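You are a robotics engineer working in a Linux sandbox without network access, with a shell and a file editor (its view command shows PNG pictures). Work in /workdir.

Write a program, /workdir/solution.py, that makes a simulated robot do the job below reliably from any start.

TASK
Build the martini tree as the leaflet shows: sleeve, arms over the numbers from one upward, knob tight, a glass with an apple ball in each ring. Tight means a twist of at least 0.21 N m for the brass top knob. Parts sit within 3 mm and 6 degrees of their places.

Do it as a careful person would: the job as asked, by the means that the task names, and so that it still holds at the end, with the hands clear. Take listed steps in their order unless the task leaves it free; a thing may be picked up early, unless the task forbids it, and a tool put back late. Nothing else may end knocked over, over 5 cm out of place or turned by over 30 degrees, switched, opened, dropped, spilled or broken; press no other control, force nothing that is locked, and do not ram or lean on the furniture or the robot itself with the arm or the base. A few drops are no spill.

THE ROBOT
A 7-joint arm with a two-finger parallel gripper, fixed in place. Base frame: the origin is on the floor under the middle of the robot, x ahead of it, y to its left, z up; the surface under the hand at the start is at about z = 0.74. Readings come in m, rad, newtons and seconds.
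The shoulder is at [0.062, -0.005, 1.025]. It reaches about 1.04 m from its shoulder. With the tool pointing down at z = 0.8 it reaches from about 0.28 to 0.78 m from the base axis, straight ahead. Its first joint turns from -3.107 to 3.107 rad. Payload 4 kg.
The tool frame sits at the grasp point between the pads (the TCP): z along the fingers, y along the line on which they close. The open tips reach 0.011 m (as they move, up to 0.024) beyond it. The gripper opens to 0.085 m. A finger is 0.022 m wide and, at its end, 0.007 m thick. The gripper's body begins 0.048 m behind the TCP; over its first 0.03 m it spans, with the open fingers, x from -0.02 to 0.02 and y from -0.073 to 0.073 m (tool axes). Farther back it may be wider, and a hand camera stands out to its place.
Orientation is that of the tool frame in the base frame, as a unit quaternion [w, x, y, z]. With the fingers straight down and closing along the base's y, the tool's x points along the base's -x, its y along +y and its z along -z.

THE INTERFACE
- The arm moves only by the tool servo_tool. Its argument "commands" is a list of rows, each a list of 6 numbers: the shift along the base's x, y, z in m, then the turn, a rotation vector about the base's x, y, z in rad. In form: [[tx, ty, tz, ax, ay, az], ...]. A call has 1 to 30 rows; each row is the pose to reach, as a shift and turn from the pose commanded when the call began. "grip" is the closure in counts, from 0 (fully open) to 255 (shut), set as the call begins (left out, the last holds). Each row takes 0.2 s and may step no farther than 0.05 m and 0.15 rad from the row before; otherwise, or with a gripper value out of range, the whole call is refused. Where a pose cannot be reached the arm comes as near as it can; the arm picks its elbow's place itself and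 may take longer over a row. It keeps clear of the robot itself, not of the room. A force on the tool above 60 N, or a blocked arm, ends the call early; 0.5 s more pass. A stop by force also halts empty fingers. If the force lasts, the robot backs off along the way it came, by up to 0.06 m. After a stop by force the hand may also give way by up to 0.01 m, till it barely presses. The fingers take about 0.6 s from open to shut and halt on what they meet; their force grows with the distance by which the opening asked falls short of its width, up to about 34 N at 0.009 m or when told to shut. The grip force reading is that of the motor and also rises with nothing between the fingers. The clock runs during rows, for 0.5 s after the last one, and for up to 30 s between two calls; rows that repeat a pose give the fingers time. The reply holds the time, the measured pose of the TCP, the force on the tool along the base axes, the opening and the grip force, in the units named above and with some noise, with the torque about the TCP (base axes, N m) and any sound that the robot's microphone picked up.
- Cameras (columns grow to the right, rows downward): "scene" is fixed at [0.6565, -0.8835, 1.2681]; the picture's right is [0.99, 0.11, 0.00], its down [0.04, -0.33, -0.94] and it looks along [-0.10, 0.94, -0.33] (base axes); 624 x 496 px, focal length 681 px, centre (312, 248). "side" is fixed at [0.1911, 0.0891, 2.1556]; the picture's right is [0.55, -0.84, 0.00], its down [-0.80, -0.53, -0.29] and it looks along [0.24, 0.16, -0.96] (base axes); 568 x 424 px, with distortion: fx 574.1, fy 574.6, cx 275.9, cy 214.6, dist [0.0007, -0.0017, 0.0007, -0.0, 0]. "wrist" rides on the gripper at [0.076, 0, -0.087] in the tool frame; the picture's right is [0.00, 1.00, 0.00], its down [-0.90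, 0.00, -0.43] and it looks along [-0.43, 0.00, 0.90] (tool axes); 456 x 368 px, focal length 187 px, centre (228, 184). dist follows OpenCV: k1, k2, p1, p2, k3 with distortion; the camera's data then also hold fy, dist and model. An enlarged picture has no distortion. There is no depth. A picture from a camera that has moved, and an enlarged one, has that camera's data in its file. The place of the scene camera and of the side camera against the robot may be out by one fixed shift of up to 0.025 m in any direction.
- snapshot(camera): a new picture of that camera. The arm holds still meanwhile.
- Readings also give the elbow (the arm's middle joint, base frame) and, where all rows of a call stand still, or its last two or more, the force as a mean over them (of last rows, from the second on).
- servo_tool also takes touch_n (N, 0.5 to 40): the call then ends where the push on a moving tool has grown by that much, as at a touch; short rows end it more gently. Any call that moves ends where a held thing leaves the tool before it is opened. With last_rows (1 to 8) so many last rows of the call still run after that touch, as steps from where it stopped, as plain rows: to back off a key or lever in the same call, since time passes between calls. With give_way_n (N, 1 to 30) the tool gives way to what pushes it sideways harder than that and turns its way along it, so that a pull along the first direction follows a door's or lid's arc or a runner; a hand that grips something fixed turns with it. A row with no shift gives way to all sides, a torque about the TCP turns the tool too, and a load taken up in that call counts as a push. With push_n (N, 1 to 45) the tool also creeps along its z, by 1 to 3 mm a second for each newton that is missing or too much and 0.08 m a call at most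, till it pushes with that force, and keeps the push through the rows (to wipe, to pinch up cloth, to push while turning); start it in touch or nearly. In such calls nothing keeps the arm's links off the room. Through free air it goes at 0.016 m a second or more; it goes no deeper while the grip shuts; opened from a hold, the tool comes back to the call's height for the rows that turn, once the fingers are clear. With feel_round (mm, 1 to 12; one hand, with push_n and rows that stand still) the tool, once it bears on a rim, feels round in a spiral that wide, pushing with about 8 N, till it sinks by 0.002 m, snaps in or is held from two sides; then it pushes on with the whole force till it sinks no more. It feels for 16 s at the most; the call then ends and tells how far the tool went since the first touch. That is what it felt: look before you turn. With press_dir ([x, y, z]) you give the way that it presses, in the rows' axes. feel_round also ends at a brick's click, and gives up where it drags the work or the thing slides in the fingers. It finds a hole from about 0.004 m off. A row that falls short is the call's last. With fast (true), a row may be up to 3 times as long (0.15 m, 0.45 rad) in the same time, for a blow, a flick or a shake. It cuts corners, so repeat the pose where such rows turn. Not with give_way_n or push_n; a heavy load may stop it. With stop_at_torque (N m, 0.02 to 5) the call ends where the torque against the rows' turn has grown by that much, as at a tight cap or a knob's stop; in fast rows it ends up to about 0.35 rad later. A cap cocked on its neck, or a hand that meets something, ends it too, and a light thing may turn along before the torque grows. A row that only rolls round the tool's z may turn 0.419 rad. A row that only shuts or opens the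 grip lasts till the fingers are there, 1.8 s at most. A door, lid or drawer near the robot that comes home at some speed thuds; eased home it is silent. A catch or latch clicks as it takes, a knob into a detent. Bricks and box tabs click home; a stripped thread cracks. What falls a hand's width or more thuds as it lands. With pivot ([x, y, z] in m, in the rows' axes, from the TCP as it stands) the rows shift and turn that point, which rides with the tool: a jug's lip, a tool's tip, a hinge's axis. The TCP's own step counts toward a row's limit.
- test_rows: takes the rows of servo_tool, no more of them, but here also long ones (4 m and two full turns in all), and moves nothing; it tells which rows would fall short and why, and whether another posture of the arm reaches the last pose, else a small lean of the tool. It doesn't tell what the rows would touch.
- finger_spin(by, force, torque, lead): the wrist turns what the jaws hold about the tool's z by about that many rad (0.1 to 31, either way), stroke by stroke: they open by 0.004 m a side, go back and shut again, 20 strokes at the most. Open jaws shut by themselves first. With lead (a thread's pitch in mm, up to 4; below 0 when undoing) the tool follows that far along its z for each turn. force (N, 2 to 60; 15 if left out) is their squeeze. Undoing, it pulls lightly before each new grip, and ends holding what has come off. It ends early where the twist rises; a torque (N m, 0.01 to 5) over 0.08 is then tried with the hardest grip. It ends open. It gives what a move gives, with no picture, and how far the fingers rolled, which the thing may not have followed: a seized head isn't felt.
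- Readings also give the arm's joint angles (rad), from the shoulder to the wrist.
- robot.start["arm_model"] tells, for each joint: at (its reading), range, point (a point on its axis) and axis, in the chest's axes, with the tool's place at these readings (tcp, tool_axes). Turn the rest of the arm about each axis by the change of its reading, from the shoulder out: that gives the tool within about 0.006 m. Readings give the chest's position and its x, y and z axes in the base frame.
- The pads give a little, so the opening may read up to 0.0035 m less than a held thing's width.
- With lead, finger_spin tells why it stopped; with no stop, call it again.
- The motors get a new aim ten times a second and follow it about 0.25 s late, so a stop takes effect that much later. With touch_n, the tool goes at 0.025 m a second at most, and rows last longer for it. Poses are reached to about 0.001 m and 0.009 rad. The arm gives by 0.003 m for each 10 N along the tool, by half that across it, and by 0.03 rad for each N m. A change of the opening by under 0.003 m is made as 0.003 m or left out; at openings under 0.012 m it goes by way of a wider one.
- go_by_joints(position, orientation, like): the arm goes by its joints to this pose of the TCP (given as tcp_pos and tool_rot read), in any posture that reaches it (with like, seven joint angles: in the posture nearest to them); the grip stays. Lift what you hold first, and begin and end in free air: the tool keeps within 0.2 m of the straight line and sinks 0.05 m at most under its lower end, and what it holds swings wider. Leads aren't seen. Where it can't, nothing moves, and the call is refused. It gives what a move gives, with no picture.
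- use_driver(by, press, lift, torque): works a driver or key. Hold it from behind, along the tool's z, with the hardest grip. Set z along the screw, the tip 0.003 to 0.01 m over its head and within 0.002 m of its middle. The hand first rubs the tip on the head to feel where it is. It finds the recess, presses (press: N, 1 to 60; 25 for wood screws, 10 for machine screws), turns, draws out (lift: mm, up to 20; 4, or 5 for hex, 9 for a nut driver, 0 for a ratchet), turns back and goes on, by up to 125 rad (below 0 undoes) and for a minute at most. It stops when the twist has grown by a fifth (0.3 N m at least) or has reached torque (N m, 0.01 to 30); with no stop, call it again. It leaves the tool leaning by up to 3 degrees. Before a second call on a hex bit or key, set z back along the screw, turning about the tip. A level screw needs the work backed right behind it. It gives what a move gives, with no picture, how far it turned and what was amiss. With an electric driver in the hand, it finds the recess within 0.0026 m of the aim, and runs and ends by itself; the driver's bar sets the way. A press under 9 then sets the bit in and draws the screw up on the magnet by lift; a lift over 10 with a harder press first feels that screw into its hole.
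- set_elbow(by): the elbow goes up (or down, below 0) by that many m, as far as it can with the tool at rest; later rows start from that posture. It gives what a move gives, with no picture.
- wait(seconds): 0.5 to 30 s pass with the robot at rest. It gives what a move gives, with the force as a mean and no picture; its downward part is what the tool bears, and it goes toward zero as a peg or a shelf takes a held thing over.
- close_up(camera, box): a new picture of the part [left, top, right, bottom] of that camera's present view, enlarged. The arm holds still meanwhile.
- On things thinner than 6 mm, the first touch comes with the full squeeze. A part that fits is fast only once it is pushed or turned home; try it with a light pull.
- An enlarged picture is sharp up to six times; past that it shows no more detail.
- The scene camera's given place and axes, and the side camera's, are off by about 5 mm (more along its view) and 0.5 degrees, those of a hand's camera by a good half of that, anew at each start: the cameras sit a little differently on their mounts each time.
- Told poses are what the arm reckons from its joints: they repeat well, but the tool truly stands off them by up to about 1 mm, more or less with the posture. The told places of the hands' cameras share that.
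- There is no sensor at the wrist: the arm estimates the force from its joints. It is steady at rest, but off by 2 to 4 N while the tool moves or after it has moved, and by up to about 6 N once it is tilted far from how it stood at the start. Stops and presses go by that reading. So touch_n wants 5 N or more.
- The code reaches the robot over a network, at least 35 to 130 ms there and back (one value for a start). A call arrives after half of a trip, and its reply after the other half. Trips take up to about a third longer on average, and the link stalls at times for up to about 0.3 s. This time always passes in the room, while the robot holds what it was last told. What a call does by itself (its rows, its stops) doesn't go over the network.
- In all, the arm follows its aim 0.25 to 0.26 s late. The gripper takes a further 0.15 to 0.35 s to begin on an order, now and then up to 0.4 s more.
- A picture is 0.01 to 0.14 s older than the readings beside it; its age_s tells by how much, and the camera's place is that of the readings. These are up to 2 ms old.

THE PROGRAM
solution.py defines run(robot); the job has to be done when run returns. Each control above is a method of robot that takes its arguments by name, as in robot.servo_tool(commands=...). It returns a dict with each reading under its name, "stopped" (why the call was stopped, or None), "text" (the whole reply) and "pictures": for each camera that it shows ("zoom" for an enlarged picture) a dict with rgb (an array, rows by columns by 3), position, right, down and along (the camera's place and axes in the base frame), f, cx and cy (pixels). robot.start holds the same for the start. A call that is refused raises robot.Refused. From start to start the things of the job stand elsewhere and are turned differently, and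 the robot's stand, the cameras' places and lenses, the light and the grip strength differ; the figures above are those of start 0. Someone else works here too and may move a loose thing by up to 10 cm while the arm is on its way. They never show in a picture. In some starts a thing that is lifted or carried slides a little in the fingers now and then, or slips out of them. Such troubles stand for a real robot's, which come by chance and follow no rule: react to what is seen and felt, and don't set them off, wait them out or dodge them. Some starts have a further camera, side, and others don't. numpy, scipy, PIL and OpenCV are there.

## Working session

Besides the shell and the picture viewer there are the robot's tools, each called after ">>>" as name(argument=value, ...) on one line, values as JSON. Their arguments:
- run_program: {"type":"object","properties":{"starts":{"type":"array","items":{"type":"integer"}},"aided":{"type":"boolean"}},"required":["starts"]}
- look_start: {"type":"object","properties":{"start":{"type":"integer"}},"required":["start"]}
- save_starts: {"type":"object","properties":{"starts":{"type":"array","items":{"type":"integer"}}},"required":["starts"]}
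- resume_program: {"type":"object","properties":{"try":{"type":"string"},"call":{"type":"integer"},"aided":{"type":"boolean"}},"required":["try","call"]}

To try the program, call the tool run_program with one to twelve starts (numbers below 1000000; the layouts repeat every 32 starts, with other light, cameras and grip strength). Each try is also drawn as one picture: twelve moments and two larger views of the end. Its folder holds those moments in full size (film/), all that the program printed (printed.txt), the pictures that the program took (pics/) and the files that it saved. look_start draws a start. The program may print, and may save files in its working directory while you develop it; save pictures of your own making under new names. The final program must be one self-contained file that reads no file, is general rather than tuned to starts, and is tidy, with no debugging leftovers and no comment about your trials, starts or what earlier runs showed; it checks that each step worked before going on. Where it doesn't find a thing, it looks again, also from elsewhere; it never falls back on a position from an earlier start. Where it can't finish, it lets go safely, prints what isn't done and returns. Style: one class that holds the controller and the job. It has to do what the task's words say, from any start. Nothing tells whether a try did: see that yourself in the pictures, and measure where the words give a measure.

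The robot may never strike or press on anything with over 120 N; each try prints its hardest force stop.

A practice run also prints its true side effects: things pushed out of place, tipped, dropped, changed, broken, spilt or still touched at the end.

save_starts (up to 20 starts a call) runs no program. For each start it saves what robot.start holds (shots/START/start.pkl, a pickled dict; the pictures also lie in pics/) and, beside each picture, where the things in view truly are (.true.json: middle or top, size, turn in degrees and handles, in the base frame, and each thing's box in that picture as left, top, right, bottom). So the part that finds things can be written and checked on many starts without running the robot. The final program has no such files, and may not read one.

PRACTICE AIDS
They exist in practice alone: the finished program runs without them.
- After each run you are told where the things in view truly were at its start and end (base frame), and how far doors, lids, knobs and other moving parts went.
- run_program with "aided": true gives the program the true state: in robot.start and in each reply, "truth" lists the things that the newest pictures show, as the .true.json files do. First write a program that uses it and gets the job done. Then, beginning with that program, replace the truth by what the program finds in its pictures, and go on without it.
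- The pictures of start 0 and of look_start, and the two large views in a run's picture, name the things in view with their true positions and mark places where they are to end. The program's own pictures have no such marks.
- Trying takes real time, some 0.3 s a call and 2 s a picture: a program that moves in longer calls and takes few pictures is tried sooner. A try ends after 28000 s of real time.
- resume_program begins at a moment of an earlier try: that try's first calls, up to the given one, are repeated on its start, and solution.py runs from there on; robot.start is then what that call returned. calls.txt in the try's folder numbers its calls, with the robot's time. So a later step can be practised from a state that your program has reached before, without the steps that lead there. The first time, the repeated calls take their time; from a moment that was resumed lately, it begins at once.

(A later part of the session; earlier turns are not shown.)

```bash
cd /workdir && cat dev/p1_head.py
```

```text
"""Builds the martini tree: sleeve, five arms, knob, five glasses and five apple balls.

Everything is found with the hand camera by fitting the parts' outlines to its pictures.  Grips and
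routes are planned against what was seen, and every step is looked at before the next one begins.
Lengths are in metres, poses are 4 x 4 matrices in the base frame.
"""
from contextlib import suppress
from functools import lru_cache, partial
from itertools import combinations, islice, product
from types import SimpleNamespace as Record

import cv2
import numpy as np
from numpy.linalg import inv, norm
from scipy.ndimage import gaussian_filter1d
from scipy.optimize import linear_sum_assignment
from scipy.spatial import ConvexHull, cKDTree
from scipy.spatial.transform import Rotation

DEG = np.pi / 180
UP = np.array([0.0, 0.0, 1.0])

# The room and the kit.  A part's origin is the middle of its underside (a ball's is its centre).
TABLE, BOARD = 0.740, 0.008
DISC, SHOULDER, ROD_TOP, ROD_FLAT, BORE_FLAT = 0.0145, 0.2205, 0.237, 0.0069, 0.00723
SLEEVE, HUB, HUB_RADIUS = 0.070, 0.028, 0.014
RING_AT, RING_INNER, RING_OUTER, RING_TOP, BAR = 0.085, 0.0205, 0.0245, 0.008, 0.0045
RIM, RIM_RADIUS, GLASS_WAIST, BALL, BALL_SEAT = 0.085, 0.028, 0.073, 0.011, 0.0635
PITCH_MM, TIGHT = 1.25, 0.21
ASKEW = 3.5 * DEG  # a glass that leans more is set into its ring again
CROWN = 0.125  # the tree needs this much room round its rod
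KIT = {"arm": 5, "sleeve": 1, "glass": 5, "ball": 5, "knob": 1}
STEPS = [(kind, number) for kind in ("sleeve", "arm", "knob", "glass", "ball") for number in range(KIT[kind])]
SURE = {"base": 0.5, "arm": 0.62, "sleeve": 0.55, "glass": 0.46, "ball": 0.5, "knob": 0.55}  # least score of a fit
PROFILES = {  # (radius, height) of the turned shapes
    "base": [(0.0746, 0), (0.0745, DISC - 0.0005)],
    "sleeve": [(HUB_RADIUS, 0), (HUB_RADIUS, SLEEVE)],
    "arm": [(HUB_RADIUS, 0), (HUB_RADIUS, HUB)],
    "knob": [(0.012, 0), (0.012, 0.013), (0.015, 0.016), (0.01485, 0.028), (0.007, 0.0335), (0, 0.035)],
    "glass": [(0.019, 0), (0.019, 0.002), (0.005, 0.005), (0.003, 0.009), (0.003, 0.045), (RIM_RADIUS, RIM)],
    "ball": [(BALL * np.cos(a), BALL * np.sin(a)) for a in np.linspace(-np.pi / 2, np.pi / 2, 9)],
}
DIGITS = (".###.. ####.. ..##.. ..##.. ..##.. ..##.. ..##.. ######", ".####. ##..## ....## ...##. ..##.. .##... ##.... ######",
          ".####. ##..## ....## ..###. ....## ....## ##..## .####.", "...##. ..###. ..###. .#.##. ##.##. ###### ...##. ...##.",
          "###### ##.... ##.... #####. ....## ....## ##..## .####.")
MIDDLE = {"base": (0, 0, DISC), "sleeve": (0, 0, SLEEVE / 2), "arm": (0.0475, 0, 0.008),
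          "knob": (0, 0, 0.018), "glass": (0, 0, 0.05), "ball": (0, 0, 0)}
PIVOT = {"base": DISC, "sleeve": SLEEVE / 2, "arm": HUB / 2, "knob": 0.018, "glass": GLASS_WAIST, "ball": 0}  # of a fit
# Ways to lie on level ground: roll and pitch in degrees, and the number of headings.
USUAL = {"arm": [(0, 0, 72)], "sleeve": [(0, 0, 1), (0, 90, 36)], "glass": [(0, 0, 1), (0, 84, 60)], "ball": [(0, 0, 1)],
         "knob": [(0, 0, 1), (0, 90, 20), (0, 77, 20), (0, 110, 20), (0, 138, 16)]}
UNUSUAL = {"arm": [(0, 11, 60), (0, -12, 60), (17, 0, 60), (-17, 0, 60), (180, 11, 60), (90, -7, 60), (-90, -7, 60)],
           "sleeve": [(0, 82, 36), (0, 12, 12)], "glass": [(0, 180, 1), (0, 77, 60), (0, 91, 60), (0, 12, 12)],
           "knob": [(0, 124, 18), (0, 160, 10), (0, 180, 1), (0, 20, 8)]}
PARKED = {"arm": [(0, 0, 18), (90, -7, 8), (-90, -7, 8), (180, 11, 8)], "sleeve": [(0, 0, 1), (0, 180, 1), (0, 90, 12)],
          "glass": [(0, 0, 1), (0, 84, 12)], "ball": [(0, 0, 1)], "knob": [(0, 0, 1), (0, 90, 12)]}
ON_ITS_RING = {"arm": [(0, 55, 18)]}  # how an arm that lay upside down is held against the table to turn it over


class Mishap(Exception):
    """A step did not go as planned; it is worth another try."""


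class NoWay(Mishap):
    """The arm cannot get to a pose; another pose may do."""


# ---------------------------------------------------------------------------------------- geometry

def pose(origin=(0, 0, 0), axes=None):
    result = np.zeros(np.shape(origin)[:-1] + (4, 4)) + np.eye(4)
    result[..., :3, 3] = origin
    if axes is not None:
        result[..., :3, :3] = axes
    return result


def turn(axis, angle):
    """Pose or poses turned about the axis "x", "y" or "z"."""
    i, j = {"x": (1, 2), "y": (2, 0), "z": (0, 1)}[axis]
    result = np.zeros(np.shape(angle) + (4, 4)) + np.eye(4)
    result[..., i, i] = result[..., j, j] = np.cos(angle)
    result[..., j, i] = np.sin(angle)
    result[..., i, j] = -np.sin(angle)
    return result


def shifted(start, shift=(0, 0, 0), twist=(0, 0, 0), about=None):
    """The pose after a shift and a turn about a point (its origin unless given), in base axes."""
    about = start[:3, 3] if about is None else about
    return pose(about + shift, cv2.Rodrigues(np.array(twist, float))[0]) @ pose(-about) @ start


def difference(start, end):
    """Shift and rotation vector that lead from one pose to the other."""
    return np.r_[end[:3, 3] - start[:3, 3], Rotation.from_matrix(end[:3, :3] @ start[:3, :3].T).as_rotvec()]


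def carry(frame, points):
    return np.asarray(points) @ frame[:3, :3].T + frame[:3, 3]


def unit(vectors):
    return vectors / (norm(vectors, axis=-1, keepdims=True) + 1e-12)


def heading(angle):
    return np.stack([np.cos(angle), np.sin(angle), np.zeros_like(angle)], -1)


# ------------------------------------------------------------------------------------------ shapes

def circle(radius, height, x=0.0, gap=0.0):
    """Points and tangents, side by side, round a level circle."""
    angles = np.linspace(gap, 2 * np.pi - gap, int(np.clip(radius * 3500, 16, 120)), endpoint=False)
    return np.c_[radius * heading(angles) + (x, 0, height), heading(angles + np.pi / 2)]


def line(start, end, step=0.0018):
    start, end = np.array(start, float), np.array(end, float)
    count = int(np.clip(norm(end - start) / step, 2, 40))
    share = (np.arange(count)[:, None] + 0.75) / (count + 0.5)
    return np.c_[start + share * (end - start), np.tile(unit(end - start), (count, 1))]


def corners(flat, height):
    """Corners of the pentagon that has a flat towards x."""
    return heading((36 + 72 * np.arange(5)) * DEG) * flat / np.cos(36 * DEG) + height * UP


def pentagon(flat, height):
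    points = corners(flat, height)
    return np.vstack([line(points[i - 1], points[i], 0.0012) for i in range(5)])


def flanks(profile, eye):
    """The lines along which the eye grazes a turned shape."""
    lines = [np.zeros((0, 6))]
    for (r0, z0), (r1, z1) in zip(profile, profile[1:]):
        cosine = (r0 + (r1 - r0) / (z1 - z0) * (eye[2] - z0)) / (norm(eye[:2]) + 1e-9)
        if abs(cosine) < 0.95 and z1 - z0 > 0.0025:
            for side in (-1, 1):
                out = heading(np.arctan2(eye[1], eye[0]) + side * np.arccos(cosine))
                lines.append(line(r0 * out + z0 * UP, r1 * out + z1 * UP))
    return np.vstack(lines)


def solid(kind, points, skin=0.0002):
    """Whether points in a part's frame lie in it, deeper than the skin."""
    x, y, z = np.moveaxis(points, -1, 0)
    radii, heights = np.transpose(PROFILES[kind])
    radius = np.hypot(x, y)
    across = radius * np.cos((np.arctan2(y, x) + 36 * DEG) % (72 * DEG) - 36 * DEG)
    inside = (radius < np.interp(z, heights, radii) - skin) & (z > heights[0] + skin) & (z < heights[-1] - skin)
    if kind in ("sleeve", "arm") and skin < 0.001:
        inside &= across > BORE_FLAT + skin / 4
    if kind == "arm":
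        ring = np.hypot(x - RING_AT, y)
        flat = (abs(y) < BAR - skin) & (x > 0.012) & (x < RING_AT - RING_INNER - skin)
        flat |= (ring > RING_INNER + skin) & (ring < RING_OUTER - skin)
        inside |= flat & (z > skin) & (z < RING_TOP - skin)
    if kind == "base":
        inside |= (z > 0) & np.where(z < SHOULDER - skin, across < ROD_FLAT - skin,
                                     (radius < 0.004 - skin) & (z < ROD_TOP - 0.001))
    return inside


def outline(kind, eye):
    """Points and tangents on the edges of a part that an eye at this place in its frame sees."""
    profile = PROFILES[kind]
    if kind == "ball":
        facing = Rotation.align_vectors(eye, UP)[0].as_matrix()
        rim = circle(BALL * np.sqrt(1 - (BALL / norm(eye)) ** 2), BALL ** 2 / norm(eye))
        return np.c_[rim[:, :3] @ facing.T, rim[:, 3:] @ facing.T]
    if kind == "glass":
        edges = [circle(0.019, 0.001), flanks(profile[3:5], eye)]
        unhidden = [circle(RIM_RADIUS, RIM), circle(0.0264, RIM)[::2], flanks(profile[4:], eye)]
        if eye[2] - 0.047 > 0.9 * norm(eye[:2]):  # the bottom of the bowl shows
            unhidden += [circle(0.0041, 0.0466), circle(0.0022, 0.0467)]
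    else:
        edges, unhidden = [flanks(profile, eye)] + [circle(*corner) for corner in profile[:4]], []
    if kind in ("sleeve", "arm"):
        edges += [pentagon(BORE_FLAT, height) for _, height in profile]
    if kind == "knob":
        edges.append(circle(0.0043, 0))
    if kind == "arm":
        for height in (0, RING_TOP):
            edges += [circle(radius, height, RING_AT, 0.3)[::2] for radius in (RING_INNER, RING_OUTER)]
            edges += [line((0.015, y, height), (0.06, y, height)) for y in (-BAR, BAR)]
    if kind == "base":
        edges += [pentagon(ROD_FLAT, SHOULDER), circle(0.003, ROD_TOP)]
        edges += [line(top - 0.06 * UP, top, 0.003) for top in corners(ROD_FLAT, SHOULDER)]
        for angle in 72 * DEG * np.arange(5):
            marks = carry(turn("z", angle), [(x, y, DISC) for y in (-0.00095, 0.00095) for x in (0.0193, 0.0407)])
            edges += [line(*marks[:2]), line(*marks[2:])]
    edges = np.vstack(edges)
    steps = np.r_[np.linspace(0.0006, 0.03, 24), np.linspace(0.036, 0.24 if kind == "base" else 0.09, 18)]
    rays = edges[:, None, :3] + steps[:, None] * unit(eye - edges[:, :3])[:, None]
    hidden = solid(kind, rays).any(1)
    if kind == "knob" and eye[2] > 0.04:  # from above it shows no creases, only its contour
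        hidden |= solid(kind, 2 * edges[:, None, :3] - rays).any(1)
    return np.vstack([edges[~hidden]] + unhidden)


@lru_cache(maxsize=None)
def sketch(kind, x, y, z):
    """A fixed number of outline points for an eye in the rounded direction x, y, z."""
    edges = outline(kind, 0.45 * unit(np.array([x, y, z + 0.01])) + MIDDLE[kind])
    return edges[np.linspace(0, len(edges) - 1, 64).astype(int)]


@lru_cache(maxsize=None)
def cloud(kind):
    """Points on the surface of a part, for the planning of moves."""
    profile = np.array(PROFILES[kind])
    if kind == "base":
        profile = np.r_[profile, [(0.0085, DISC), (0.0085, SHOULDER), (0.004, SHOULDER), (0.004, ROD_TOP)]]
    if kind in ("sleeve", "arm"):
        profile = np.r_[profile, [(0.008, profile[-1, 1])]]
    length = np.r_[0, np.cumsum(norm(np.diff(profile, axis=0), axis=1))]
    along = np.union1d(length, np.arange(0, length[-1], 0.004))
    rings = zip(*(np.interp(along, length, column) for column in profile.T))
    points = [circle(radius, height)[::1 if radius > 0.04 else 2, :3] for radius, height in rings]
    if kind == "arm":
        for height in (0, RING_TOP):
            points.append(circle(RING_OUTER, height, RING_AT)[::2, :3])
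            points += [line((0.012, y, height), (0.062, y, height), 0.003)[:, :3] for y in (-BAR, BAR)]
    return np.vstack(points)


def middle(thing):
    return carry(thing.pose, MIDDLE[thing.kind])


def surface(thing):
    return carry(thing.pose, cloud(thing.kind))


def without(things, *these):
    return [thing for thing in things if not any(thing is this for this in these)]


@lru_cache(maxsize=16)
def search_tree(poses, kinds, fixtures):
    """A search tree over the surfaces of parts and further points; poses and points come as bytes."""
    parts = [carry(frame, cloud(kind)) for frame, kind in zip(np.frombuffer(poses).reshape(-1, 4, 4), kinds)]
    return cKDTree(np.vstack(parts + [np.frombuffer(fixtures).reshape(-1, 3), SHOULDER_AT]), balanced_tree=False)


def overlap(first, second):
    """Whether two things, as they were seen, reach too far into each other to be both there."""
    return norm(middle(first) - middle(second)) < 0.15 and any(
        solid(one.kind, carry(inv(one.pose), np.vstack([surface(other), middle(other)])), 0.003).any()
        for one, other in ((first, second), (second, first)))


# -------------------------------------------------------------------------------- the hand and arm

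OPEN = 0.085
FOREARM = 0.075  # the room that the forearm needs round its middle line
POINT_DOWN = turn("y", np.pi)
SHOULDER_AT, LINKS = np.array([0.06, 0.0, 1.025]), (0.4208, 0.3144, 0.3095)
JOINT_LIMITS = np.array([3.054, 2.199, 3.054, 2.53, 3.054, 2.042, 3.054])
SWIVELS = np.array([0, -15, 15, -30, 30, -50, 50] * 2) * DEG


def fingertip(opening):
    """How far the fingers reach beyond the TCP."""
    return np.sqrt(0.0571 ** 2 - (opening / 2 - 0.0055) ** 2) - 0.0326


def hand_blocks(opening):
    """The hand as rows of x0, x1, y0, y1, z0, z1 and corner radius, in the tool frame with y mirrored."""
    y, tip = opening / 2, fingertip(opening)
    return np.array([
        (-0.011, 0.011, y, y + 0.008, tip - 0.038, tip, 0),                    # pad
        (-0.009, 0.009, y, y + 0.014, tip - 0.040, tip - 0.012, 0),            # back of the finger
        (-0.0195, 0.0195, y + 0.001, y + 0.016, tip - 0.058, tip - 0.040, 0),  # inner knuckle
        (-0.015, 0.015, y + 0.012, y + 0.033, tip - 0.060, tip - 0.038, 0),    # outer knuckle
        (-0.02, 0.02, -0.01, min(y + 0.047, 0.075), -0.100, -0.048, 0),        # palm and links
        (-0.0375, 0.0375, -0.0375, 0.0375, -0.250, -0.088, 0.0375),            # housing
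        (-0.048, 0.048, -0.048, 0.048, -0.360, -0.250, 0.048),                 # wrist
        (-0.053, -0.029, -0.016, 0.016, -0.123, -0.085, 0),                    # connector box
        (0.060, 0.096, -0.016, 0.016, -0.122, -0.089, 0),                      # camera
        (0.030, 0.070, -0.010, 0.010, -0.140, -0.108, 0),                      # its bracket
        (0.030, 0.075, -0.047, 0.047, -0.170, -0.142, 0),                      # the arm's sensor head
    ])


def hand_corners(opening):
    """The corners of the hand's blocks, with a fourth column of ones."""
    return np.array([(x, side * block[3], z, 1) for block in hand_blocks(opening)
                     for x, z, side in product(block[0:2], block[4:6], (-1, 1))])


def pad_edges(opening):
    """The edges of the two pads that the hand camera sees against the background."""
    tip, edges = fingertip(opening), []
    for side in (-1, 1):
        y = side * (opening / 2 + 0.00012)
        edges += [line((-0.011, y, tip - 0.034), (-0.011, y, tip - 0.008), 0.0007),
                  line((-0.005, y, tip), (0.005, y, tip), 0.0005),
                  line((0.0087, y + side * 0.002, tip), (0.0087, y + side * 0.005, tip), 0.0003)]
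    return np.vstack(edges)


def hand_distance(points, opening):
    """Distance to the hand of points given in the tool frame."""
    blocks = hand_blocks(opening)
    low, high, rounding = blocks[:, 0:6:2], blocks[:, 1:6:2], blocks[:, 6]
    mirrored = np.c_[points[:, 0], abs(points[:, 1]), points[:, 2]][:, None]
    x, y, z = np.moveaxis(np.maximum(low - mirrored, mirrored - high), -1, 0)
    across = np.hypot(np.maximum(x + rounding, 0), np.maximum(y + rounding, 0)) - rounding
    return np.hypot(np.maximum(across, 0), np.maximum(z, 0)).min(1)


def behind_hand(eye, points, opening, margin):
    """Whether the fingers or the palm hide these points from the eye; all in the tool frame."""
    blocks = hand_blocks(opening)[:5]
    low, high = blocks[:, 0:6:2] - margin, blocks[:, 1:6:2] + margin
    hidden, rays = np.zeros(len(points), bool), points - eye
    near = rays[:, 0] * (0.03 - eye[2]) < rays[:, 2] * (0.015 + margin - eye[0])
    for mirror in ((1, 1, 1), (1, -1, 1)):
        first, second = ((side - eye * mirror) / (rays[near, None] * mirror + 1e-9) for side in (low, high))
        enters, leaves = np.minimum(first, second).max(2), np.maximum(first, second).min(2)
        hidden[near] |= ((enters < leaves) & (enters < 1) & (leaves > 0)).any(1)
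    return hidden


def forward(joints):
    """Elbow, wrist centre and tool pose for joint angles."""
    q = np.moveaxis(np.asarray(joints), -1, 0)
    elbow = pose(SHOULDER_AT) @ turn("z", q[0]) @ turn("y", q[1]) @ pose(LINKS[0] * UP)
    wrist = elbow @ turn("z", -q[2]) @ turn("y", q[3]) @ pose(LINKS[1] * UP)
    tool = wrist @ turn("z", -q[4]) @ turn("y", q[5]) @ turn("z", np.pi - q[6]) @ pose(LINKS[2] * UP)
    return elbow[..., :3, 3], wrist[..., :3, 3], tool


def inverse(tools):
    """Joint angles for tool poses: one set for each swivel of the elbow and each flip of the wrist."""
    tools = np.asarray(tools)[..., None, :, :]
    upper, lower, hand = LINKS
    wrist = tools[..., :3, 3] - hand * tools[..., :3, 2] - SHOULDER_AT
    span, out = np.clip(norm(wrist, axis=-1, keepdims=True), 0.15, upper + lower - 1e-5), unit(wrist)
    up = unit(UP - out * out[..., 2:])
    along = (span ** 2 + upper ** 2 - lower ** 2) / (2 * span)
    bulge = np.cos(SWIVELS)[:, None] * up + np.sin(SWIVELS)[:, None] * np.cross(out, up)
    elbow = along * out + np.sqrt(upper ** 2 - along ** 2) * bulge
    q1, q2 = np.arctan2(elbow[..., 1], elbow[..., 0]), np.arccos(np.clip(elbow[..., 2] / upper, -1, 1))
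    axes = turn("z", q1) @ turn("y", q2)
    forearm = np.einsum("...ji,...j->...i", axes[..., :3, :3], unit(span * out - elbow))
    q3, q4 = -np.arctan2(forearm[..., 1], forearm[..., 0]), np.arccos(np.clip(forearm[..., 2], -1, 1))
    rest = np.swapaxes(axes @ turn("z", -q3) @ turn("y", q4), -1, -2) @ tools @ turn("z", np.pi)
    flip = np.repeat([1, -1], len(SWIVELS) // 2)
    q5 = -np.arctan2(flip * rest[..., 1, 2], flip * rest[..., 0, 2])
    q7 = -np.arctan2(flip * rest[..., 2, 1], -flip * rest[..., 2, 0])
    return np.stack([q1, q2, q3, q4, q5, flip * np.arccos(np.clip(rest[..., 2, 2], -1, 1)), q7], -1)


def mast_distance(joints):
    """How far the middle line of the arm keeps from the robot's own mast and the head on it."""
    elbow, wrist, tool = forward(joints)
    points = np.concatenate([np.linspace(SHOULDER_AT, elbow, 4), np.linspace(elbow, wrist, 4)[1:],
                             np.linspace(wrist, tool[..., :3, 3], 4)[1:]])
    mast = norm(points[..., :2] - (-0.06, 0.18), axis=-1) - 0.03
    head = norm(np.maximum(abs(points - (-0.04, 0.18, 1.515)) - (0.11, 0.10, 0.045), 0), axis=-1)
    return np.minimum(mast, head).min(0)


def postures(paths, current):
    """For each path of tool poses: the best joint angles along it and their cost (inf: out of reach)."""
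    q = inverse(paths)
    room = JOINT_LIMITS - abs(q)
    room[..., 1] = np.minimum(room[..., 1], q[..., 1] + 0.05)
    room[..., 2] = 2.0 - abs(q[..., 2])
    room[..., 3] = np.minimum(room[..., 3], q[..., 3] - 0.1)
    room[..., 5] = np.minimum(room[..., 5], abs(q[..., 5]) - 0.1)
    room = room.min(1)
    cost = 0.6 * abs(SWIVELS) + 3 * np.maximum(0.45 - room, 0).sum(-1) + 0.06 * abs(q[:, 0] - current).sum(-1)
    cost += 0.4 * (q[:, 0, :, 5] < 0) + 0.3 * abs(q[:, 0, :, 2])
    from_mast = mast_distance(q).min(1)
    cost += 30 * np.maximum(0.11 - from_mast, 0)
    cost[(room.min(-1) < 0.12) | (from_mast < 0.065) | (abs(np.diff(q, axis=1)) > 1.2).any((1, 3))] = np.inf
    best, index = cost.argmin(1), np.arange(len(q))
    return q[index, :, best], cost[index, best]


# ---------------------------------------------------------------------------------------- pictures

MARGIN = 100  # blank pixels round the edge planes


def project(view, points):
    """Column and row of points in a view."""
    local = (points - view.camera[:3, 3]) @ view.camera[:3, :3]
    return view.focal * local[..., :2] / np.maximum(local[..., 2:], 1e-3) + view.centre


def in_sight(view, points, border=3, margin=0.001):
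    """Whether points are in the picture and not behind the hand."""
    pixels = project(view, points)
    seen = ((pixels > border) & (pixels < np.array(view.image.shape[1::-1]) - 1 - border)).all(1)
    local = inv(view.tool)
    seen[seen] = ~behind_hand(carry(local, view.camera[:3, 3]), carry(local, points[seen]), view.opening, margin)
    return seen


def sample(image, pixels):
    """Interpolated values of an image at an array of columns and rows."""
    flat = pixels.reshape(len(pixels), -1, 2).astype(np.float32)
    values = cv2.remap(image, flat[..., 0], flat[..., 1], cv2.INTER_LINEAR, borderMode=cv2.BORDER_REPLICATE)
    return values.reshape(pixels.shape[:-1] + image.shape[2:])
```

```bash
cd /workdir && cat dev/p2_see.py
```

```text
def edge_field(image):
    """The colour gradient with its angle doubled, so that it has no sign, and the level of its noise."""
    smooth = cv2.GaussianBlur(image, (0, 0), 0.7)
    dx, dy = (cv2.Sobel(smooth, cv2.CV_32F, *order, scale=0.125) for order in ((1, 0), (0, 1)))
    field = np.dstack([(dx * dx - dy * dy).sum(2), 2 * (dx * dy).sum(2)])
    strength = np.sqrt(norm(field, axis=2, keepdims=True)) + 1e-6
    return field / strength, 1.0 + 3 * float(np.percentile(strength[::3, ::3], 30))


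def edge_planes(view):
    """At half size, for each of eight directions: how much more of an edge is near than for the others."""
    strength = norm(view.edges, axis=2) + 1e-6
    clear = strength ** 2 / (strength ** 2 + view.noise ** 2)
    planes = []
    for angle in np.arange(8) * np.pi / 4:
        aligned = np.maximum(view.edges @ np.float32([np.cos(angle), np.sin(angle)]) / strength, 0) ** 2
        near = cv2.dilate(cv2.blur(clear * aligned, (3, 3)), np.ones((3, 3)))
        planes.append(cv2.GaussianBlur(near, (0, 0), 1.0)[::2, ::2])
    planes = 100 * (planes - np.mean(planes, 0))
    return np.pad(planes.astype(np.int8), ((0, 0), (MARGIN, MARGIN), (MARGIN, MARGIN)))


def normals_of(view, edges):
    """Pixels and normals in a view of points with tangents."""
    pixels = project(view, edges[..., :3])
    return pixels, unit(project(view, edges[..., :3] + 1e-4 * edges[..., 3:]) - pixels)[..., ::-1] * (-1, 1)


def nearest_edges(view, pixels, normals, reach):
    """The offset along each normal to the most likely edge within reach, and how clear that edge is."""
    step = max(0.5, reach / 12)
    offsets = step * np.arange(-np.ceil(reach / step) - 1, np.ceil(reach / step) + 2)
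    along = np.array([-1.2, 0, 1.2])[:, None] * (normals[:, None, ::-1] * (-1, 1))
    grid = pixels[:, None, None] + offsets[:, None, None] * normals[:, None, None] + along[:, None]
    doubled = np.c_[normals[:, 0] ** 2 - normals[:, 1] ** 2, 2 * normals[:, 0] * normals[:, 1]]
    field = sample(view.edges, grid).mean(2)
    slope = np.maximum(np.einsum("ijk,ik->ij", field, doubled), 0) ** 3 / ((field ** 2).sum(2) + 1e-6)
    before, here, after = slope[:, :-2], slope[:, 1:-1], slope[:, 2:]
    weight = np.sqrt(here) * (here >= before) * (here > after) * np.exp(-(offsets[1:-1] / reach) ** 2)
    best = np.arange(len(pixels)), weight.argmax(1)
    between = 0.5 * (before - after)[best] / np.minimum((before - 2 * here + after)[best], -1e-6)
    strength = here[best] * (weight[best] > 0)
    return offsets[1:-1][best[1]] + step * between.clip(-1, 1), strength ** 2 / (strength ** 2 + view.noise ** 2)


def placed(frame, edges):
    return np.concatenate([carry(frame, edges[..., :3]), edges[..., 3:] @ frame[:3, :3].T], -1)


def visible_outline(view, kind, frame, others=()):
    """The edges of a part that a view shows, in the part's frame."""
    eye = view.camera[:3, 3]
    if not in_sight(view, carry(frame, cloud(kind)[::12])).any():
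        return np.zeros((0, 6))
    edges = outline(kind, carry(inv(frame), eye))
    edges = edges[in_sight(view, carry(frame, edges[:, :3]))]
    for other in others:
        if not solid(other.kind, carry(inv(other.pose) @ frame, [MIDDLE[kind]])).any():  # else a ball in its glass
            ends = carry(inv(other.pose) @ frame, edges[:, :3])
            rays = unit(carry(inv(other.pose), eye) - ends)
            size, towards = norm(cloud(other.kind) - MIDDLE[other.kind], axis=1).max(), MIDDLE[other.kind] - ends
            near = norm(np.cross(towards, rays), axis=1) < size
            steps = ((towards * rays).sum(1)[near, None] + np.arange(-size, size, 0.003)).clip(0.002)
            near[near] = solid(other.kind, ends[near, None] + steps[..., None] * rays[near, None], -0.0003).any(1)
            edges = edges[~near]
    return edges


def adjust(sights, spread, reaches, start=0):
    """The unknowns, each within its spread, that lay outlines on the edges in pictures, and how well they do.

    A sight is a view, outline points, a function of the unknowns that gives the pose of the outline, and
    the play: how far the arm's own error may have moved that one view.  The score is the share of the
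    outlines that shows as an edge, less what chance would give.
    """
    sights = [sight for sight in sights if len(sight[1]) > 3]
    count = len(spread)
    spread = np.r_[spread, np.repeat([sight[3] + 1e-7 for sight in sights], 2)]
    unknowns = np.zeros(len(spread))
    unknowns[:count] = start

    def drawn(number):
        view, edges, frame_of, _ = sights[number]
        edges = placed(frame_of(unknowns[:count]), edges)
        pixels, normals = normals_of(view, edges)
        per_metre = view.focal / norm(edges[:, :3].mean(0) - view.camera[:3, 3])
        return pixels, pixels + per_metre * unknowns[count + 2 * number:][:2], normals, per_metre

    for reach in reaches if sights else ():
        rows, offsets, weights, scales = [], [], [], []
        for number, (view, edges, frame_of, _) in enumerate(sights):
            plain, pixels, normals, per_metre = drawn(number)
            offset, clear = nearest_edges(view, pixels, normals, max(1.5, reach * per_metre))
            moved = [project(view, carry(frame_of(near), edges[:, :3])) for near in unknowns[:count] + 1e-5 * np.eye(count)]
            rows.append(np.c_[((moved - plain) * normals).sum(2).T / 1e-5,
                              np.kron(np.eye(len(sights))[number], per_metre * normals)])
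            offsets.append(offset)
            weights.append(clear)
            scales.append(np.full(len(edges), max(0.45, reach * per_metre / 4)))
        rows, offsets, weights, scales = map(np.concatenate, (rows, offsets, weights, scales))
        step = np.zeros(len(spread))
        for widen in (3, 2, 1, 1):
            robust = 0.15 * weights / (scales ** 2 + ((offsets - rows @ step) / widen) ** 2)
            step = np.linalg.solve(rows.T @ (robust[:, None] * rows) + np.diag(spread ** -2.0),
                                   rows.T @ (robust * offsets) - unknowns * spread ** -2.0)
        unknowns += step
    shown = [np.zeros(10)]
    for number, sight in enumerate(sights):
        _, pixels, normals, per_metre = drawn(number)
        along, across = (nearest_edges(sight[0], pixels, way, max(1.5, 0.0005 * per_metre))[1]
                         for way in (normals, normals[:, ::-1] * (-1, 1)))
        shown.append(along - across)
    return unknowns[:count], np.concatenate(shown).mean()


def fit(kind, expected, views, stages, others, start=np.zeros(6)):
    """Lays a part's outline on the views, in stages that each give the spread of shift and turn, and the reaches."""
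    def frame_of(unknowns):
        return shifted(expected, unknowns[:3], unknowns[3:], carry(expected, PIVOT[kind] * UP))

    play = 0.0004 * any(norm(view.tool - views[0].tool) > 0.05 for view in views)
    spread, reaches = stages[-1]
    for spread, reaches in [*stages, (spread, (min(reaches) + 2 * play, min(reaches), 0.0005))]:
        sights = [(view, visible_outline(view, kind, frame_of(start), others), frame_of, play) for view in views]
        start, score = adjust(sights, np.array(spread), reaches, start)
    return Record(pose=frame_of(start), score=score, expected=expected, change=start)


def best_fit(kind, expected, views, spread, reach, others):
    """The best fit near any of the expected poses, of which the first is the most likely.

    As a fit can catch on the wrong one of two close edges, it is tried in several ways and from several places.
    """
    def merit(found):
        return found.score - 0.004 * ((found.change / spread) ** 2).sum() - 0.08 * (found.expected is not first)

    first, *further = expected
    narrow, wide = (spread, (0.001, 0.0007)), (spread, np.geomspace(reach, 0.001, 5))
    untilted = np.minimum(spread, (1, 1, 1, 0.001, 0.001, 1)), wide[1]
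    ways = [(first, [narrow]), (first, [untilted, narrow])] + [(frame, [wide, narrow]) for frame in (first, *further)]
    best = max((fit(kind, frame, views, stages, others) for frame, stages in ways), key=merit)
    hops = np.c_[0.0016 * heading(np.arange(6) * 60 * DEG) @ views[0].camera[:3, :3].T, np.zeros((6, 3))]
    return max([best] + [fit(kind, best.expected, views, [narrow], others, best.change + hop) for hop in hops], key=merit)


def resting_poses(kind, ways):
    """The poses of a part that lies on level ground in one of these ways, with its middle over the origin."""
    poses = []
    for roll, pitch, count in ways[kind]:
        lying = turn("y", pitch * DEG) @ turn("x", roll * DEG) @ pose(-np.array(MIDDLE[kind]))
        lying[2, 3] -= carry(lying, cloud(kind))[:, 2].min()
        poses.extend(turn("z", 2 * np.pi * np.arange(count) / count) @ lying)
    return np.array(poses)


def scan(kind, rests, spots, views):
    """For each spot on the ground, the resting pose in which the part suits the views best, and how well."""
    scores, counts = np.zeros((len(spots), len(rests))), np.full(len(spots), 0.3)
    size = 0.042 if kind in ("glass", "sleeve") else 0.07  # within a patch all spots share one perspective
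    _, patches = np.unique(np.c_[np.floor(spots[:, :2] / size), spots[:, 2]], axis=0, return_inverse=True)
    lift = np.median(rests[:, 2] @ np.r_[MIDDLE[kind], 1]) * UP
    for view in views:
        seen = in_sight(view, spots + lift, border=15, margin=0.004)
        planes = view.planes = edge_planes(view) if view.planes is None else view.planes
        strides = np.array([1, planes.shape[2], planes[0].size])
        for patch in np.unique(patches[seen]):
            members = np.flatnonzero(seen & (patches == patch))
            centre = spots[members].mean(0)
            looks = np.rint(4 * unit(view.camera[:3, 3] - centre - lift) @ rests[:, :3, :3]).astype(int)
            edges = np.array([sketch(kind, *look) for look in looks.tolist()])
            edges = (edges.reshape(len(rests), -1, 3) @ np.swapaxes(rests[:, :3, :3], 1, 2)).reshape(edges.shape)
            edges[..., :3] += rests[:, None, :3, 3] + centre
            pixels, normals = normals_of(view, edges)
            offsets = np.rint((pixels - project(view, centre + lift)) / 2).clip(1 - MARGIN, MARGIN - 1)
            directions = np.rint(np.arctan2(normals[..., 1], normals[..., 0]) * 8 / np.pi) % 8
            steps = (np.dstack([offsets, directions]) @ strides).astype(np.int32)
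            starts = ((np.rint(project(view, spots[members] + lift) / 2) + MARGIN) @ strides[:2]).astype(np.int32)
            scores[members] += planes.take(steps.T[:, :, None] + starts).sum(0, dtype=np.int16).T / (100 * len(steps.T))
            counts[members] += 1
    return scores.argmax(1), scores.max(1) / counts


def grid(centre, half, step, height=TABLE):
    """Rows and columns of points in a level square."""
    across = np.arange(-half, half, step)
    return np.dstack(np.broadcast_arrays(centre[0] + across[None], centre[1] + across[:, None], height))


def oblong(centre, outward, depth, width):
    """Points in a level oblong that reaches so far outward and so far sideways from its centre, both ways."""
    offsets = list(product(np.linspace(-depth, depth, 9), np.linspace(-width, width, 15)))
    return centre + np.array(offsets) @ (outward, np.cross(UP, outward))


def colours(views, points):
    """The median colour of points over the views that show them; nan where none does."""
    flat = points.reshape(-1, 3)
    layers = np.full((len(views),) + flat.shape, np.nan, np.float32)
    for layer, view in zip(layers, views):
        seen = in_sight(view, flat, margin=0.003)
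        layer[seen] = sample(view.image, project(view, points)).reshape(-1, 3)[seen]
    return np.ma.median(np.ma.masked_invalid(layers), 0).filled(np.nan).reshape(points.shape)


def dark_disc(view):
    """The pose of the base, but for fifths of a turn, from a disc darker than all around it."""
    points = grid(view.camera[:3, 3], 0.7, 0.004, TABLE + DISC)
    light = np.log(colours([view], points).mean(2) + 10)
    contrasts = []
    for x, y, _ in heading(np.arange(24) * 15 * DEG):
        inner, outer = (np.roll(light, (-round(y * cells), -round(x * cells)), (0, 1)) for cells in (17, 22))
        contrasts.append(np.nan_to_num(outer - inner, nan=-0.3).clip(-0.3, 0.5))
    contrast = cv2.GaussianBlur(np.mean(contrasts, 0), (0, 0), 1) * (norm(points[..., :2], axis=2) > 0.25)
    if contrast.max() < 0.33:
        raise Mishap("saw no dark disc")
    return turned_to_marks(pose(points.reshape(-1, 3)[contrast.argmax()] - DISC * UP), [view], 0)


def turned_to_marks(base, views, least=0.12):
    """The pose of the base, turned so that its five marks lie on the light lines, if the views show those clearly."""
    angles = np.arange(-144, 1296) * DEG / 4
    points = carry(base, np.linspace(0.022, 0.039, 12)[:, None, None] * heading(angles) + DISC * UP)
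    light = np.log([colours([view], points).mean(2) + 10 for view in views])
    ridges = np.nan_to_num(light - np.maximum(np.roll(light, 24, 2), np.roll(light, -24, 2))).clip(0, 0.6)
    ridges = gaussian_filter1d(ridges.sum(0).reshape(-1, 288).mean(0), 3, mode="wrap")
    return base @ turn("z", angles[ridges.argmax()] * (ridges.max() > least))


def calibrate(base, views):
    """The pose of the base and the error of the camera's told place that suit the views best, and the score."""
    def seen_from(view, unknowns):
        camera = view.told @ shifted(error, unknowns[6:9], unknowns[9:])
        return view.camera @ inv(camera) @ shifted(base, unknowns[:3], unknowns[3:6])

    error = np.eye(4)
    spread = np.array([0.01, 0.01, 0.0006, 0.0003, 0.0003, 0.1] + [0.004] * 3 + [0.006] * 3)
    for reaches in ((0.012, 0.008, 0.006, 0.004, 0.003, 0.002), (0.003, 0.002, 0.001, 0.0005)):
        sights = [(view, visible_outline(view, "base", base), partial(seen_from, view), 0.0005) for view in views]
        found, score = adjust(sights, spread, reaches)
        base, error = shifted(base, found[:3], found[3:6]), shifted(error, found[6:9], found[9:])
        for view in views:
            view.camera = view.told @ error
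    return base, error, score


def finger_offset(views):
    """Where the views show the fingers, as a shift from the told tool frame."""
    fits = []
    for start in 0.0015 * np.array(list(product((-1, 0, 1), (-1, 0, 1), (0,)))):
        sights = [(view, pad_edges(view.opening), lambda shift, view=view: view.tool @ pose(start + shift), 0) for view in views]
        shift, score = adjust(sights, np.full(3, 0.002), (0.002, 0.0015, 0.001, 0.001, 0.0005, 0.0005))
        fits.append((score, start + shift))
    return max(fits, key=lambda found: found[0])[1]


def read_numbers(base, views):
    """The angles in the base's frame at which the numbers one to five stand, and how sure that is."""
    def standard(patch):
        patch = cv2.GaussianBlur(np.nan_to_num(patch, nan=np.nanmedian(patch)), (0, 0), 1.5)
        return unit((patch - patch.mean()).ravel())

    digits = [standard(np.pad(cv2.resize(np.float32([[mark == "#" for mark in row] for row in digit.split()]), (30, 44)),
                              ((4, 4), (7, 7)))) for digit in DIGITS]
    square = np.dstack(np.broadcast_arrays(-np.arange(-25.5, 26)[:, None], -np.arange(-21.5, 22), 0)) * 0.0005
    angles, readings = 72 * DEG * np.arange(5), []
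    for upward in 36 * DEG * np.arange(10):
        squares = np.vstack([carry(base @ pose(0.056 * heading(angle) + DISC * UP) @ turn("z", upward), square)
                             for angle in angles])
        patches = [standard(patch) for patch in np.split(colours(views, squares).mean(2), 5)]
        likeness = np.array(digits) @ np.array(patches).T
        numbers, places = linear_sum_assignment(likeness, maximize=True)
        readings.append((likeness[numbers, places].mean(), angles[places]))
    return max(readings, key=lambda reading: reading[0])[::-1]


def chroma(colour, grey):
    """How much redder than green and how much yellower than blue a colour is, compared with a grey."""
    red, green, blue = np.moveaxis(np.log((colour + 4) / (grey + 4)), -1, 0)
    return red - green, green - blue


def table_grey(views, base):
    """The colour of the table round the base."""
    around = colours(views, carry(base, np.linspace(0.08, 0.095, 4)[:, None, None] * heading(np.arange(90) * 4 * DEG)))
    return np.nanmedian(around.reshape(-1, 3), axis=0)


def find_boards(views, base):
    """The two wooden boards next to the base."""
    points = grid(base[:3, 3], 0.6, 0.003, TABLE + BOARD)
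    redder, yellower = chroma(colours(views, points), table_grey(views, base))
    wood = cv2.morphologyEx(((redder > -0.05) & (yellower > 0.22)).astype(np.uint8), cv2.MORPH_CLOSE, np.ones((3, 3)))
    cv2.drawContours(wood, cv2.findContours(wood, cv2.RETR_EXTERNAL, cv2.CHAIN_APPROX_SIMPLE)[0], -1, 1, cv2.FILLED)
    wood = cv2.morphologyEx(wood, cv2.MORPH_OPEN, cv2.getStructuringElement(cv2.MORPH_ELLIPSE, (27, 27)))
    boards = []
    for contour in cv2.findContours(wood, cv2.RETR_EXTERNAL, cv2.CHAIN_APPROX_NONE)[0]:
        border = points[contour[:, 0, 1], contour[:, 0, 0]]
        centre, size, angle = cv2.minAreaRect(border[:, :2].astype(np.float32))
        if 0.1 < min(size) < 0.3 and 0.2 < max(size) < 0.5:
            frame = pose([*centre, TABLE]) @ turn("z", angle * DEG)
            border = carry(inv(frame), border)[:, :2]
            nearest = np.c_[size / np.float64(-2) - border, border - size / np.float64(2)].argmax(1)
            low, high = np.reshape([np.median(border[nearest == side, side % 2]) for side in range(4)], (2, 2))
            boards.append(Record(pose=frame @ pose([*(low + high) / 2, 0]), half=(high - low) / 2 + 0.002))
    return sorted(boards, key=lambda board: norm(board.pose[:3, 3] - base[:3, 3]))[:2]


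def find_table(views, base, boards):
    """The outline of as much of the table as the views show."""
    points = grid(base[:3, 3], 0.9, 0.008)
    plain = abs(sum(chroma(colours(views, points), table_grey(views, base)))) < 0.08
    plain |= norm(points - base[:3, 3], axis=2) < 0.12
    for board in boards:
        plain |= (abs(carry(inv(board.pose), points)[..., :2]) < board.half + 0.03).all(2)
    _, parts = cv2.connectedComponents(cv2.morphologyEx(plain.astype(np.uint8), cv2.MORPH_OPEN, np.ones((5, 5))))
    return cv2.convexHull(points[parts == parts[len(parts) // 2, len(parts) // 2], :2].astype(np.float32))[:, 0]


def within(border, points, margin=0.0):
    """Whether points lie over the convex hull of a border, farther inside than the margin."""
    sides = ConvexHull(border[:, :2]).equations
    return (points[:, :2] @ sides[:, :2].T + sides[:, 2]).max(1) < -margin


def fence(table):
    """Points that wall in the space over the table and between it and the robot."""
    posts = np.vstack([table, 0.3 * heading(np.arange(12) * 30 * DEG)[:, :2]])
    posts = posts[ConvexHull(posts).vertices]
    posts = np.vstack([np.linspace(a, b, int(norm(a - b) / 0.025) + 2) for a, b in zip(posts, np.roll(posts, 1, 0))])
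    posts = posts[norm(posts, axis=1) > 0.33]
    return np.vstack([np.c_[posts, np.full(len(posts), height)] for height in np.arange(TABLE, 1.6, 0.03)])


def busy(views, points):
    """Whether most of the views that show a point, and two at least, show some edge near it."""
    edged, shown = np.zeros((2, len(points)))
    for view in views:
        density = cv2.blur((norm(view.edges, axis=2) > 2 * view.noise).astype(np.float32), (41, 41))
        seen = in_sight(view, points, margin=0.003)
        columns, rows = project(view, points[seen]).astype(int).T
        edged[seen] += density[rows, columns] > 0.02
        shown += seen
    return (shown > 1) & (edged > 0.6 * shown)


def bare_table(views, base, table, grey):
    """Points on the table, each with its distance from the nearest place that is not bare."""
    points = grid(base[:3, 3], 0.7, 0.01)
    flat = points.reshape(-1, 3)
    bare = (abs(chroma(colours(views, points), grey)[0]) < 0.05).ravel() & ~busy(views, flat) & within(table, flat)
    room = 0.01 * cv2.distanceTransform(bare.reshape(points.shape[:2]).astype(np.uint8), cv2.DIST_L2, 5) + 0.01
    return np.c_[flat, room.ravel()][bare]


def has_its_colour(thing, views, grey):
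    """Tells a knob and a ball from other round things of their size."""
    colour = np.nanmedian(colours(views, middle(thing) + 0.4 * cloud("ball")), axis=0)
    redder, yellower = chroma(colour, grey)
    return {"knob": redder > 0 and yellower > 0.38, "ball": redder < 0.085}.get(thing.kind, True)


def search(kind, count, views, spots, known, grey, ways, strictness):
    """Up to so many parts of a kind that the views show at the spots, apart from the known things."""
    rests = resting_poses(kind, ways)
    best, scores = scan(kind, rests, spots, views)
    candidates, found = [], []
    for _ in range(2 * count + 10):
        index = scores.argmax()
        thing = Record(kind=kind, pose=pose(spots[index]) @ rests[best[index]])
        if scores[index] < 0.15:
            break
        scores[norm(spots - spots[index], axis=1) < 0.012] = 0
        if not any(overlap(thing, other) for other in known):
            for reaches in ((0.005, 0.004, 0.003, 0.002), (0.002, 0.001)):
                fitted = fit(kind, thing.pose, views, [([0.003] * 3 + [0.15] * 3, reaches)], known)
                thing.pose, thing.score = fitted.pose, fitted.score
            if thing.score > strictness * SURE[kind] and has_its_colour(thing, views, grey):
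                candidates.append(thing)
    for thing in sorted(candidates, key=lambda thing: -thing.score):
        if len(found) < count and not any(overlap(thing, other) for other in known + found):
            found.append(thing)
    return found


def matched_points(views):
    """Points in space where features of two views match and their rays meet."""
    sift, matcher, features, found = cv2.SIFT_create(2500), cv2.BFMatcher(), [], [np.zeros((0, 3))]
    for view in views:
        keys, looks = sift.detectAndCompute(view.image.mean(2).clip(0, 255).astype(np.uint8), None)
        if len(keys) > 2:
            rays = np.c_[(np.array([key.pt for key in keys]) - view.centre) / view.focal, np.ones(len(keys))]
            features.append((view.camera[:3, 3], unit(rays @ view.camera[:3, :3].T), looks))
    for (eye, rays, looks), (other_eye, other_rays, other_looks) in combinations(features, 2):
        pairs = [(best.queryIdx, best.trainIdx) for best, second in matcher.knnMatch(looks, other_looks, k=2)
                 if best.distance < 0.8 * second.distance]
        if pairs:
            first, second = rays[[pair[0] for pair in pairs]], other_rays[[pair[1] for pair in pairs]]
            across = np.cross(first, second)
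            depth = (np.cross(other_eye - eye, second) * across).sum(1) / ((across ** 2).sum(1) + 1e-9)
            good = (abs(unit(across) @ (other_eye - eye)) < 0.002) & (norm(across, axis=1) > 0.15) & (depth > 0.1)
            found.append(eye + depth[good, None] * first[good])
    return np.vstack(found)


def find_leaflets(views, random):
    """Points that cover the leaning leaflets and close off the room behind them."""
    points = matched_points(views)
    points = points[(points[:, 2] > TABLE + 0.02) & (points[:, 2] < TABLE + 0.4)]
    covers = []
    while len(points) > 25:
        picks = points[random.integers(len(points), size=(1500, 3))]
        normals = unit(np.cross(picks[:, 1] - picks[:, 0], picks[:, 2] - picks[:, 0]))
        near = abs(normals @ points.T - (normals * picks[:, 0]).sum(1)[:, None]) < 0.003
        near &= (norm(points - picks.mean(1)[:, None], axis=2) < 0.35) & (abs(abs(normals[:, 2:]) - 0.5) < 0.35)
        sheet = points[near[near.sum(1).argmax()]]
        points = points[~near[near.sum(1).argmax()]]
        sheet = sheet[cKDTree(sheet).query(sheet, 6)[0][:, -1] < 0.04]
        if len(sheet) < 25:
            break
        centre = sheet.mean(0)
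        _, spreads, axes = np.linalg.svd(sheet - centre, full_matrices=False)
        if spreads[1] < 0.025 * np.sqrt(len(sheet)):
            continue
        sideways = unit(np.cross(axes[2], UP))
        upward = np.cross(sideways, axes[2])
        left, right = np.sort((sheet - centre) @ sideways)[[0, -1]]
        top = max(((sheet - centre) @ upward).max() + 0.03, (TABLE + 0.28 - centre[2]) / upward[2])
        lengths = np.arange((TABLE - centre[2]) / upward[2], top, 0.008)
        face = centre + np.arange(left - 0.028, right + 0.032, 0.008)[:, None, None] * sideways + lengths[:, None] * upward
        rim = np.vstack([face[0], face[-1], face[:, -1]])[::2]
        covers.append(np.vstack([*face, *np.linspace(rim, rim * (1, 1, 0) + TABLE * UP, 14)]))
    return covers
```

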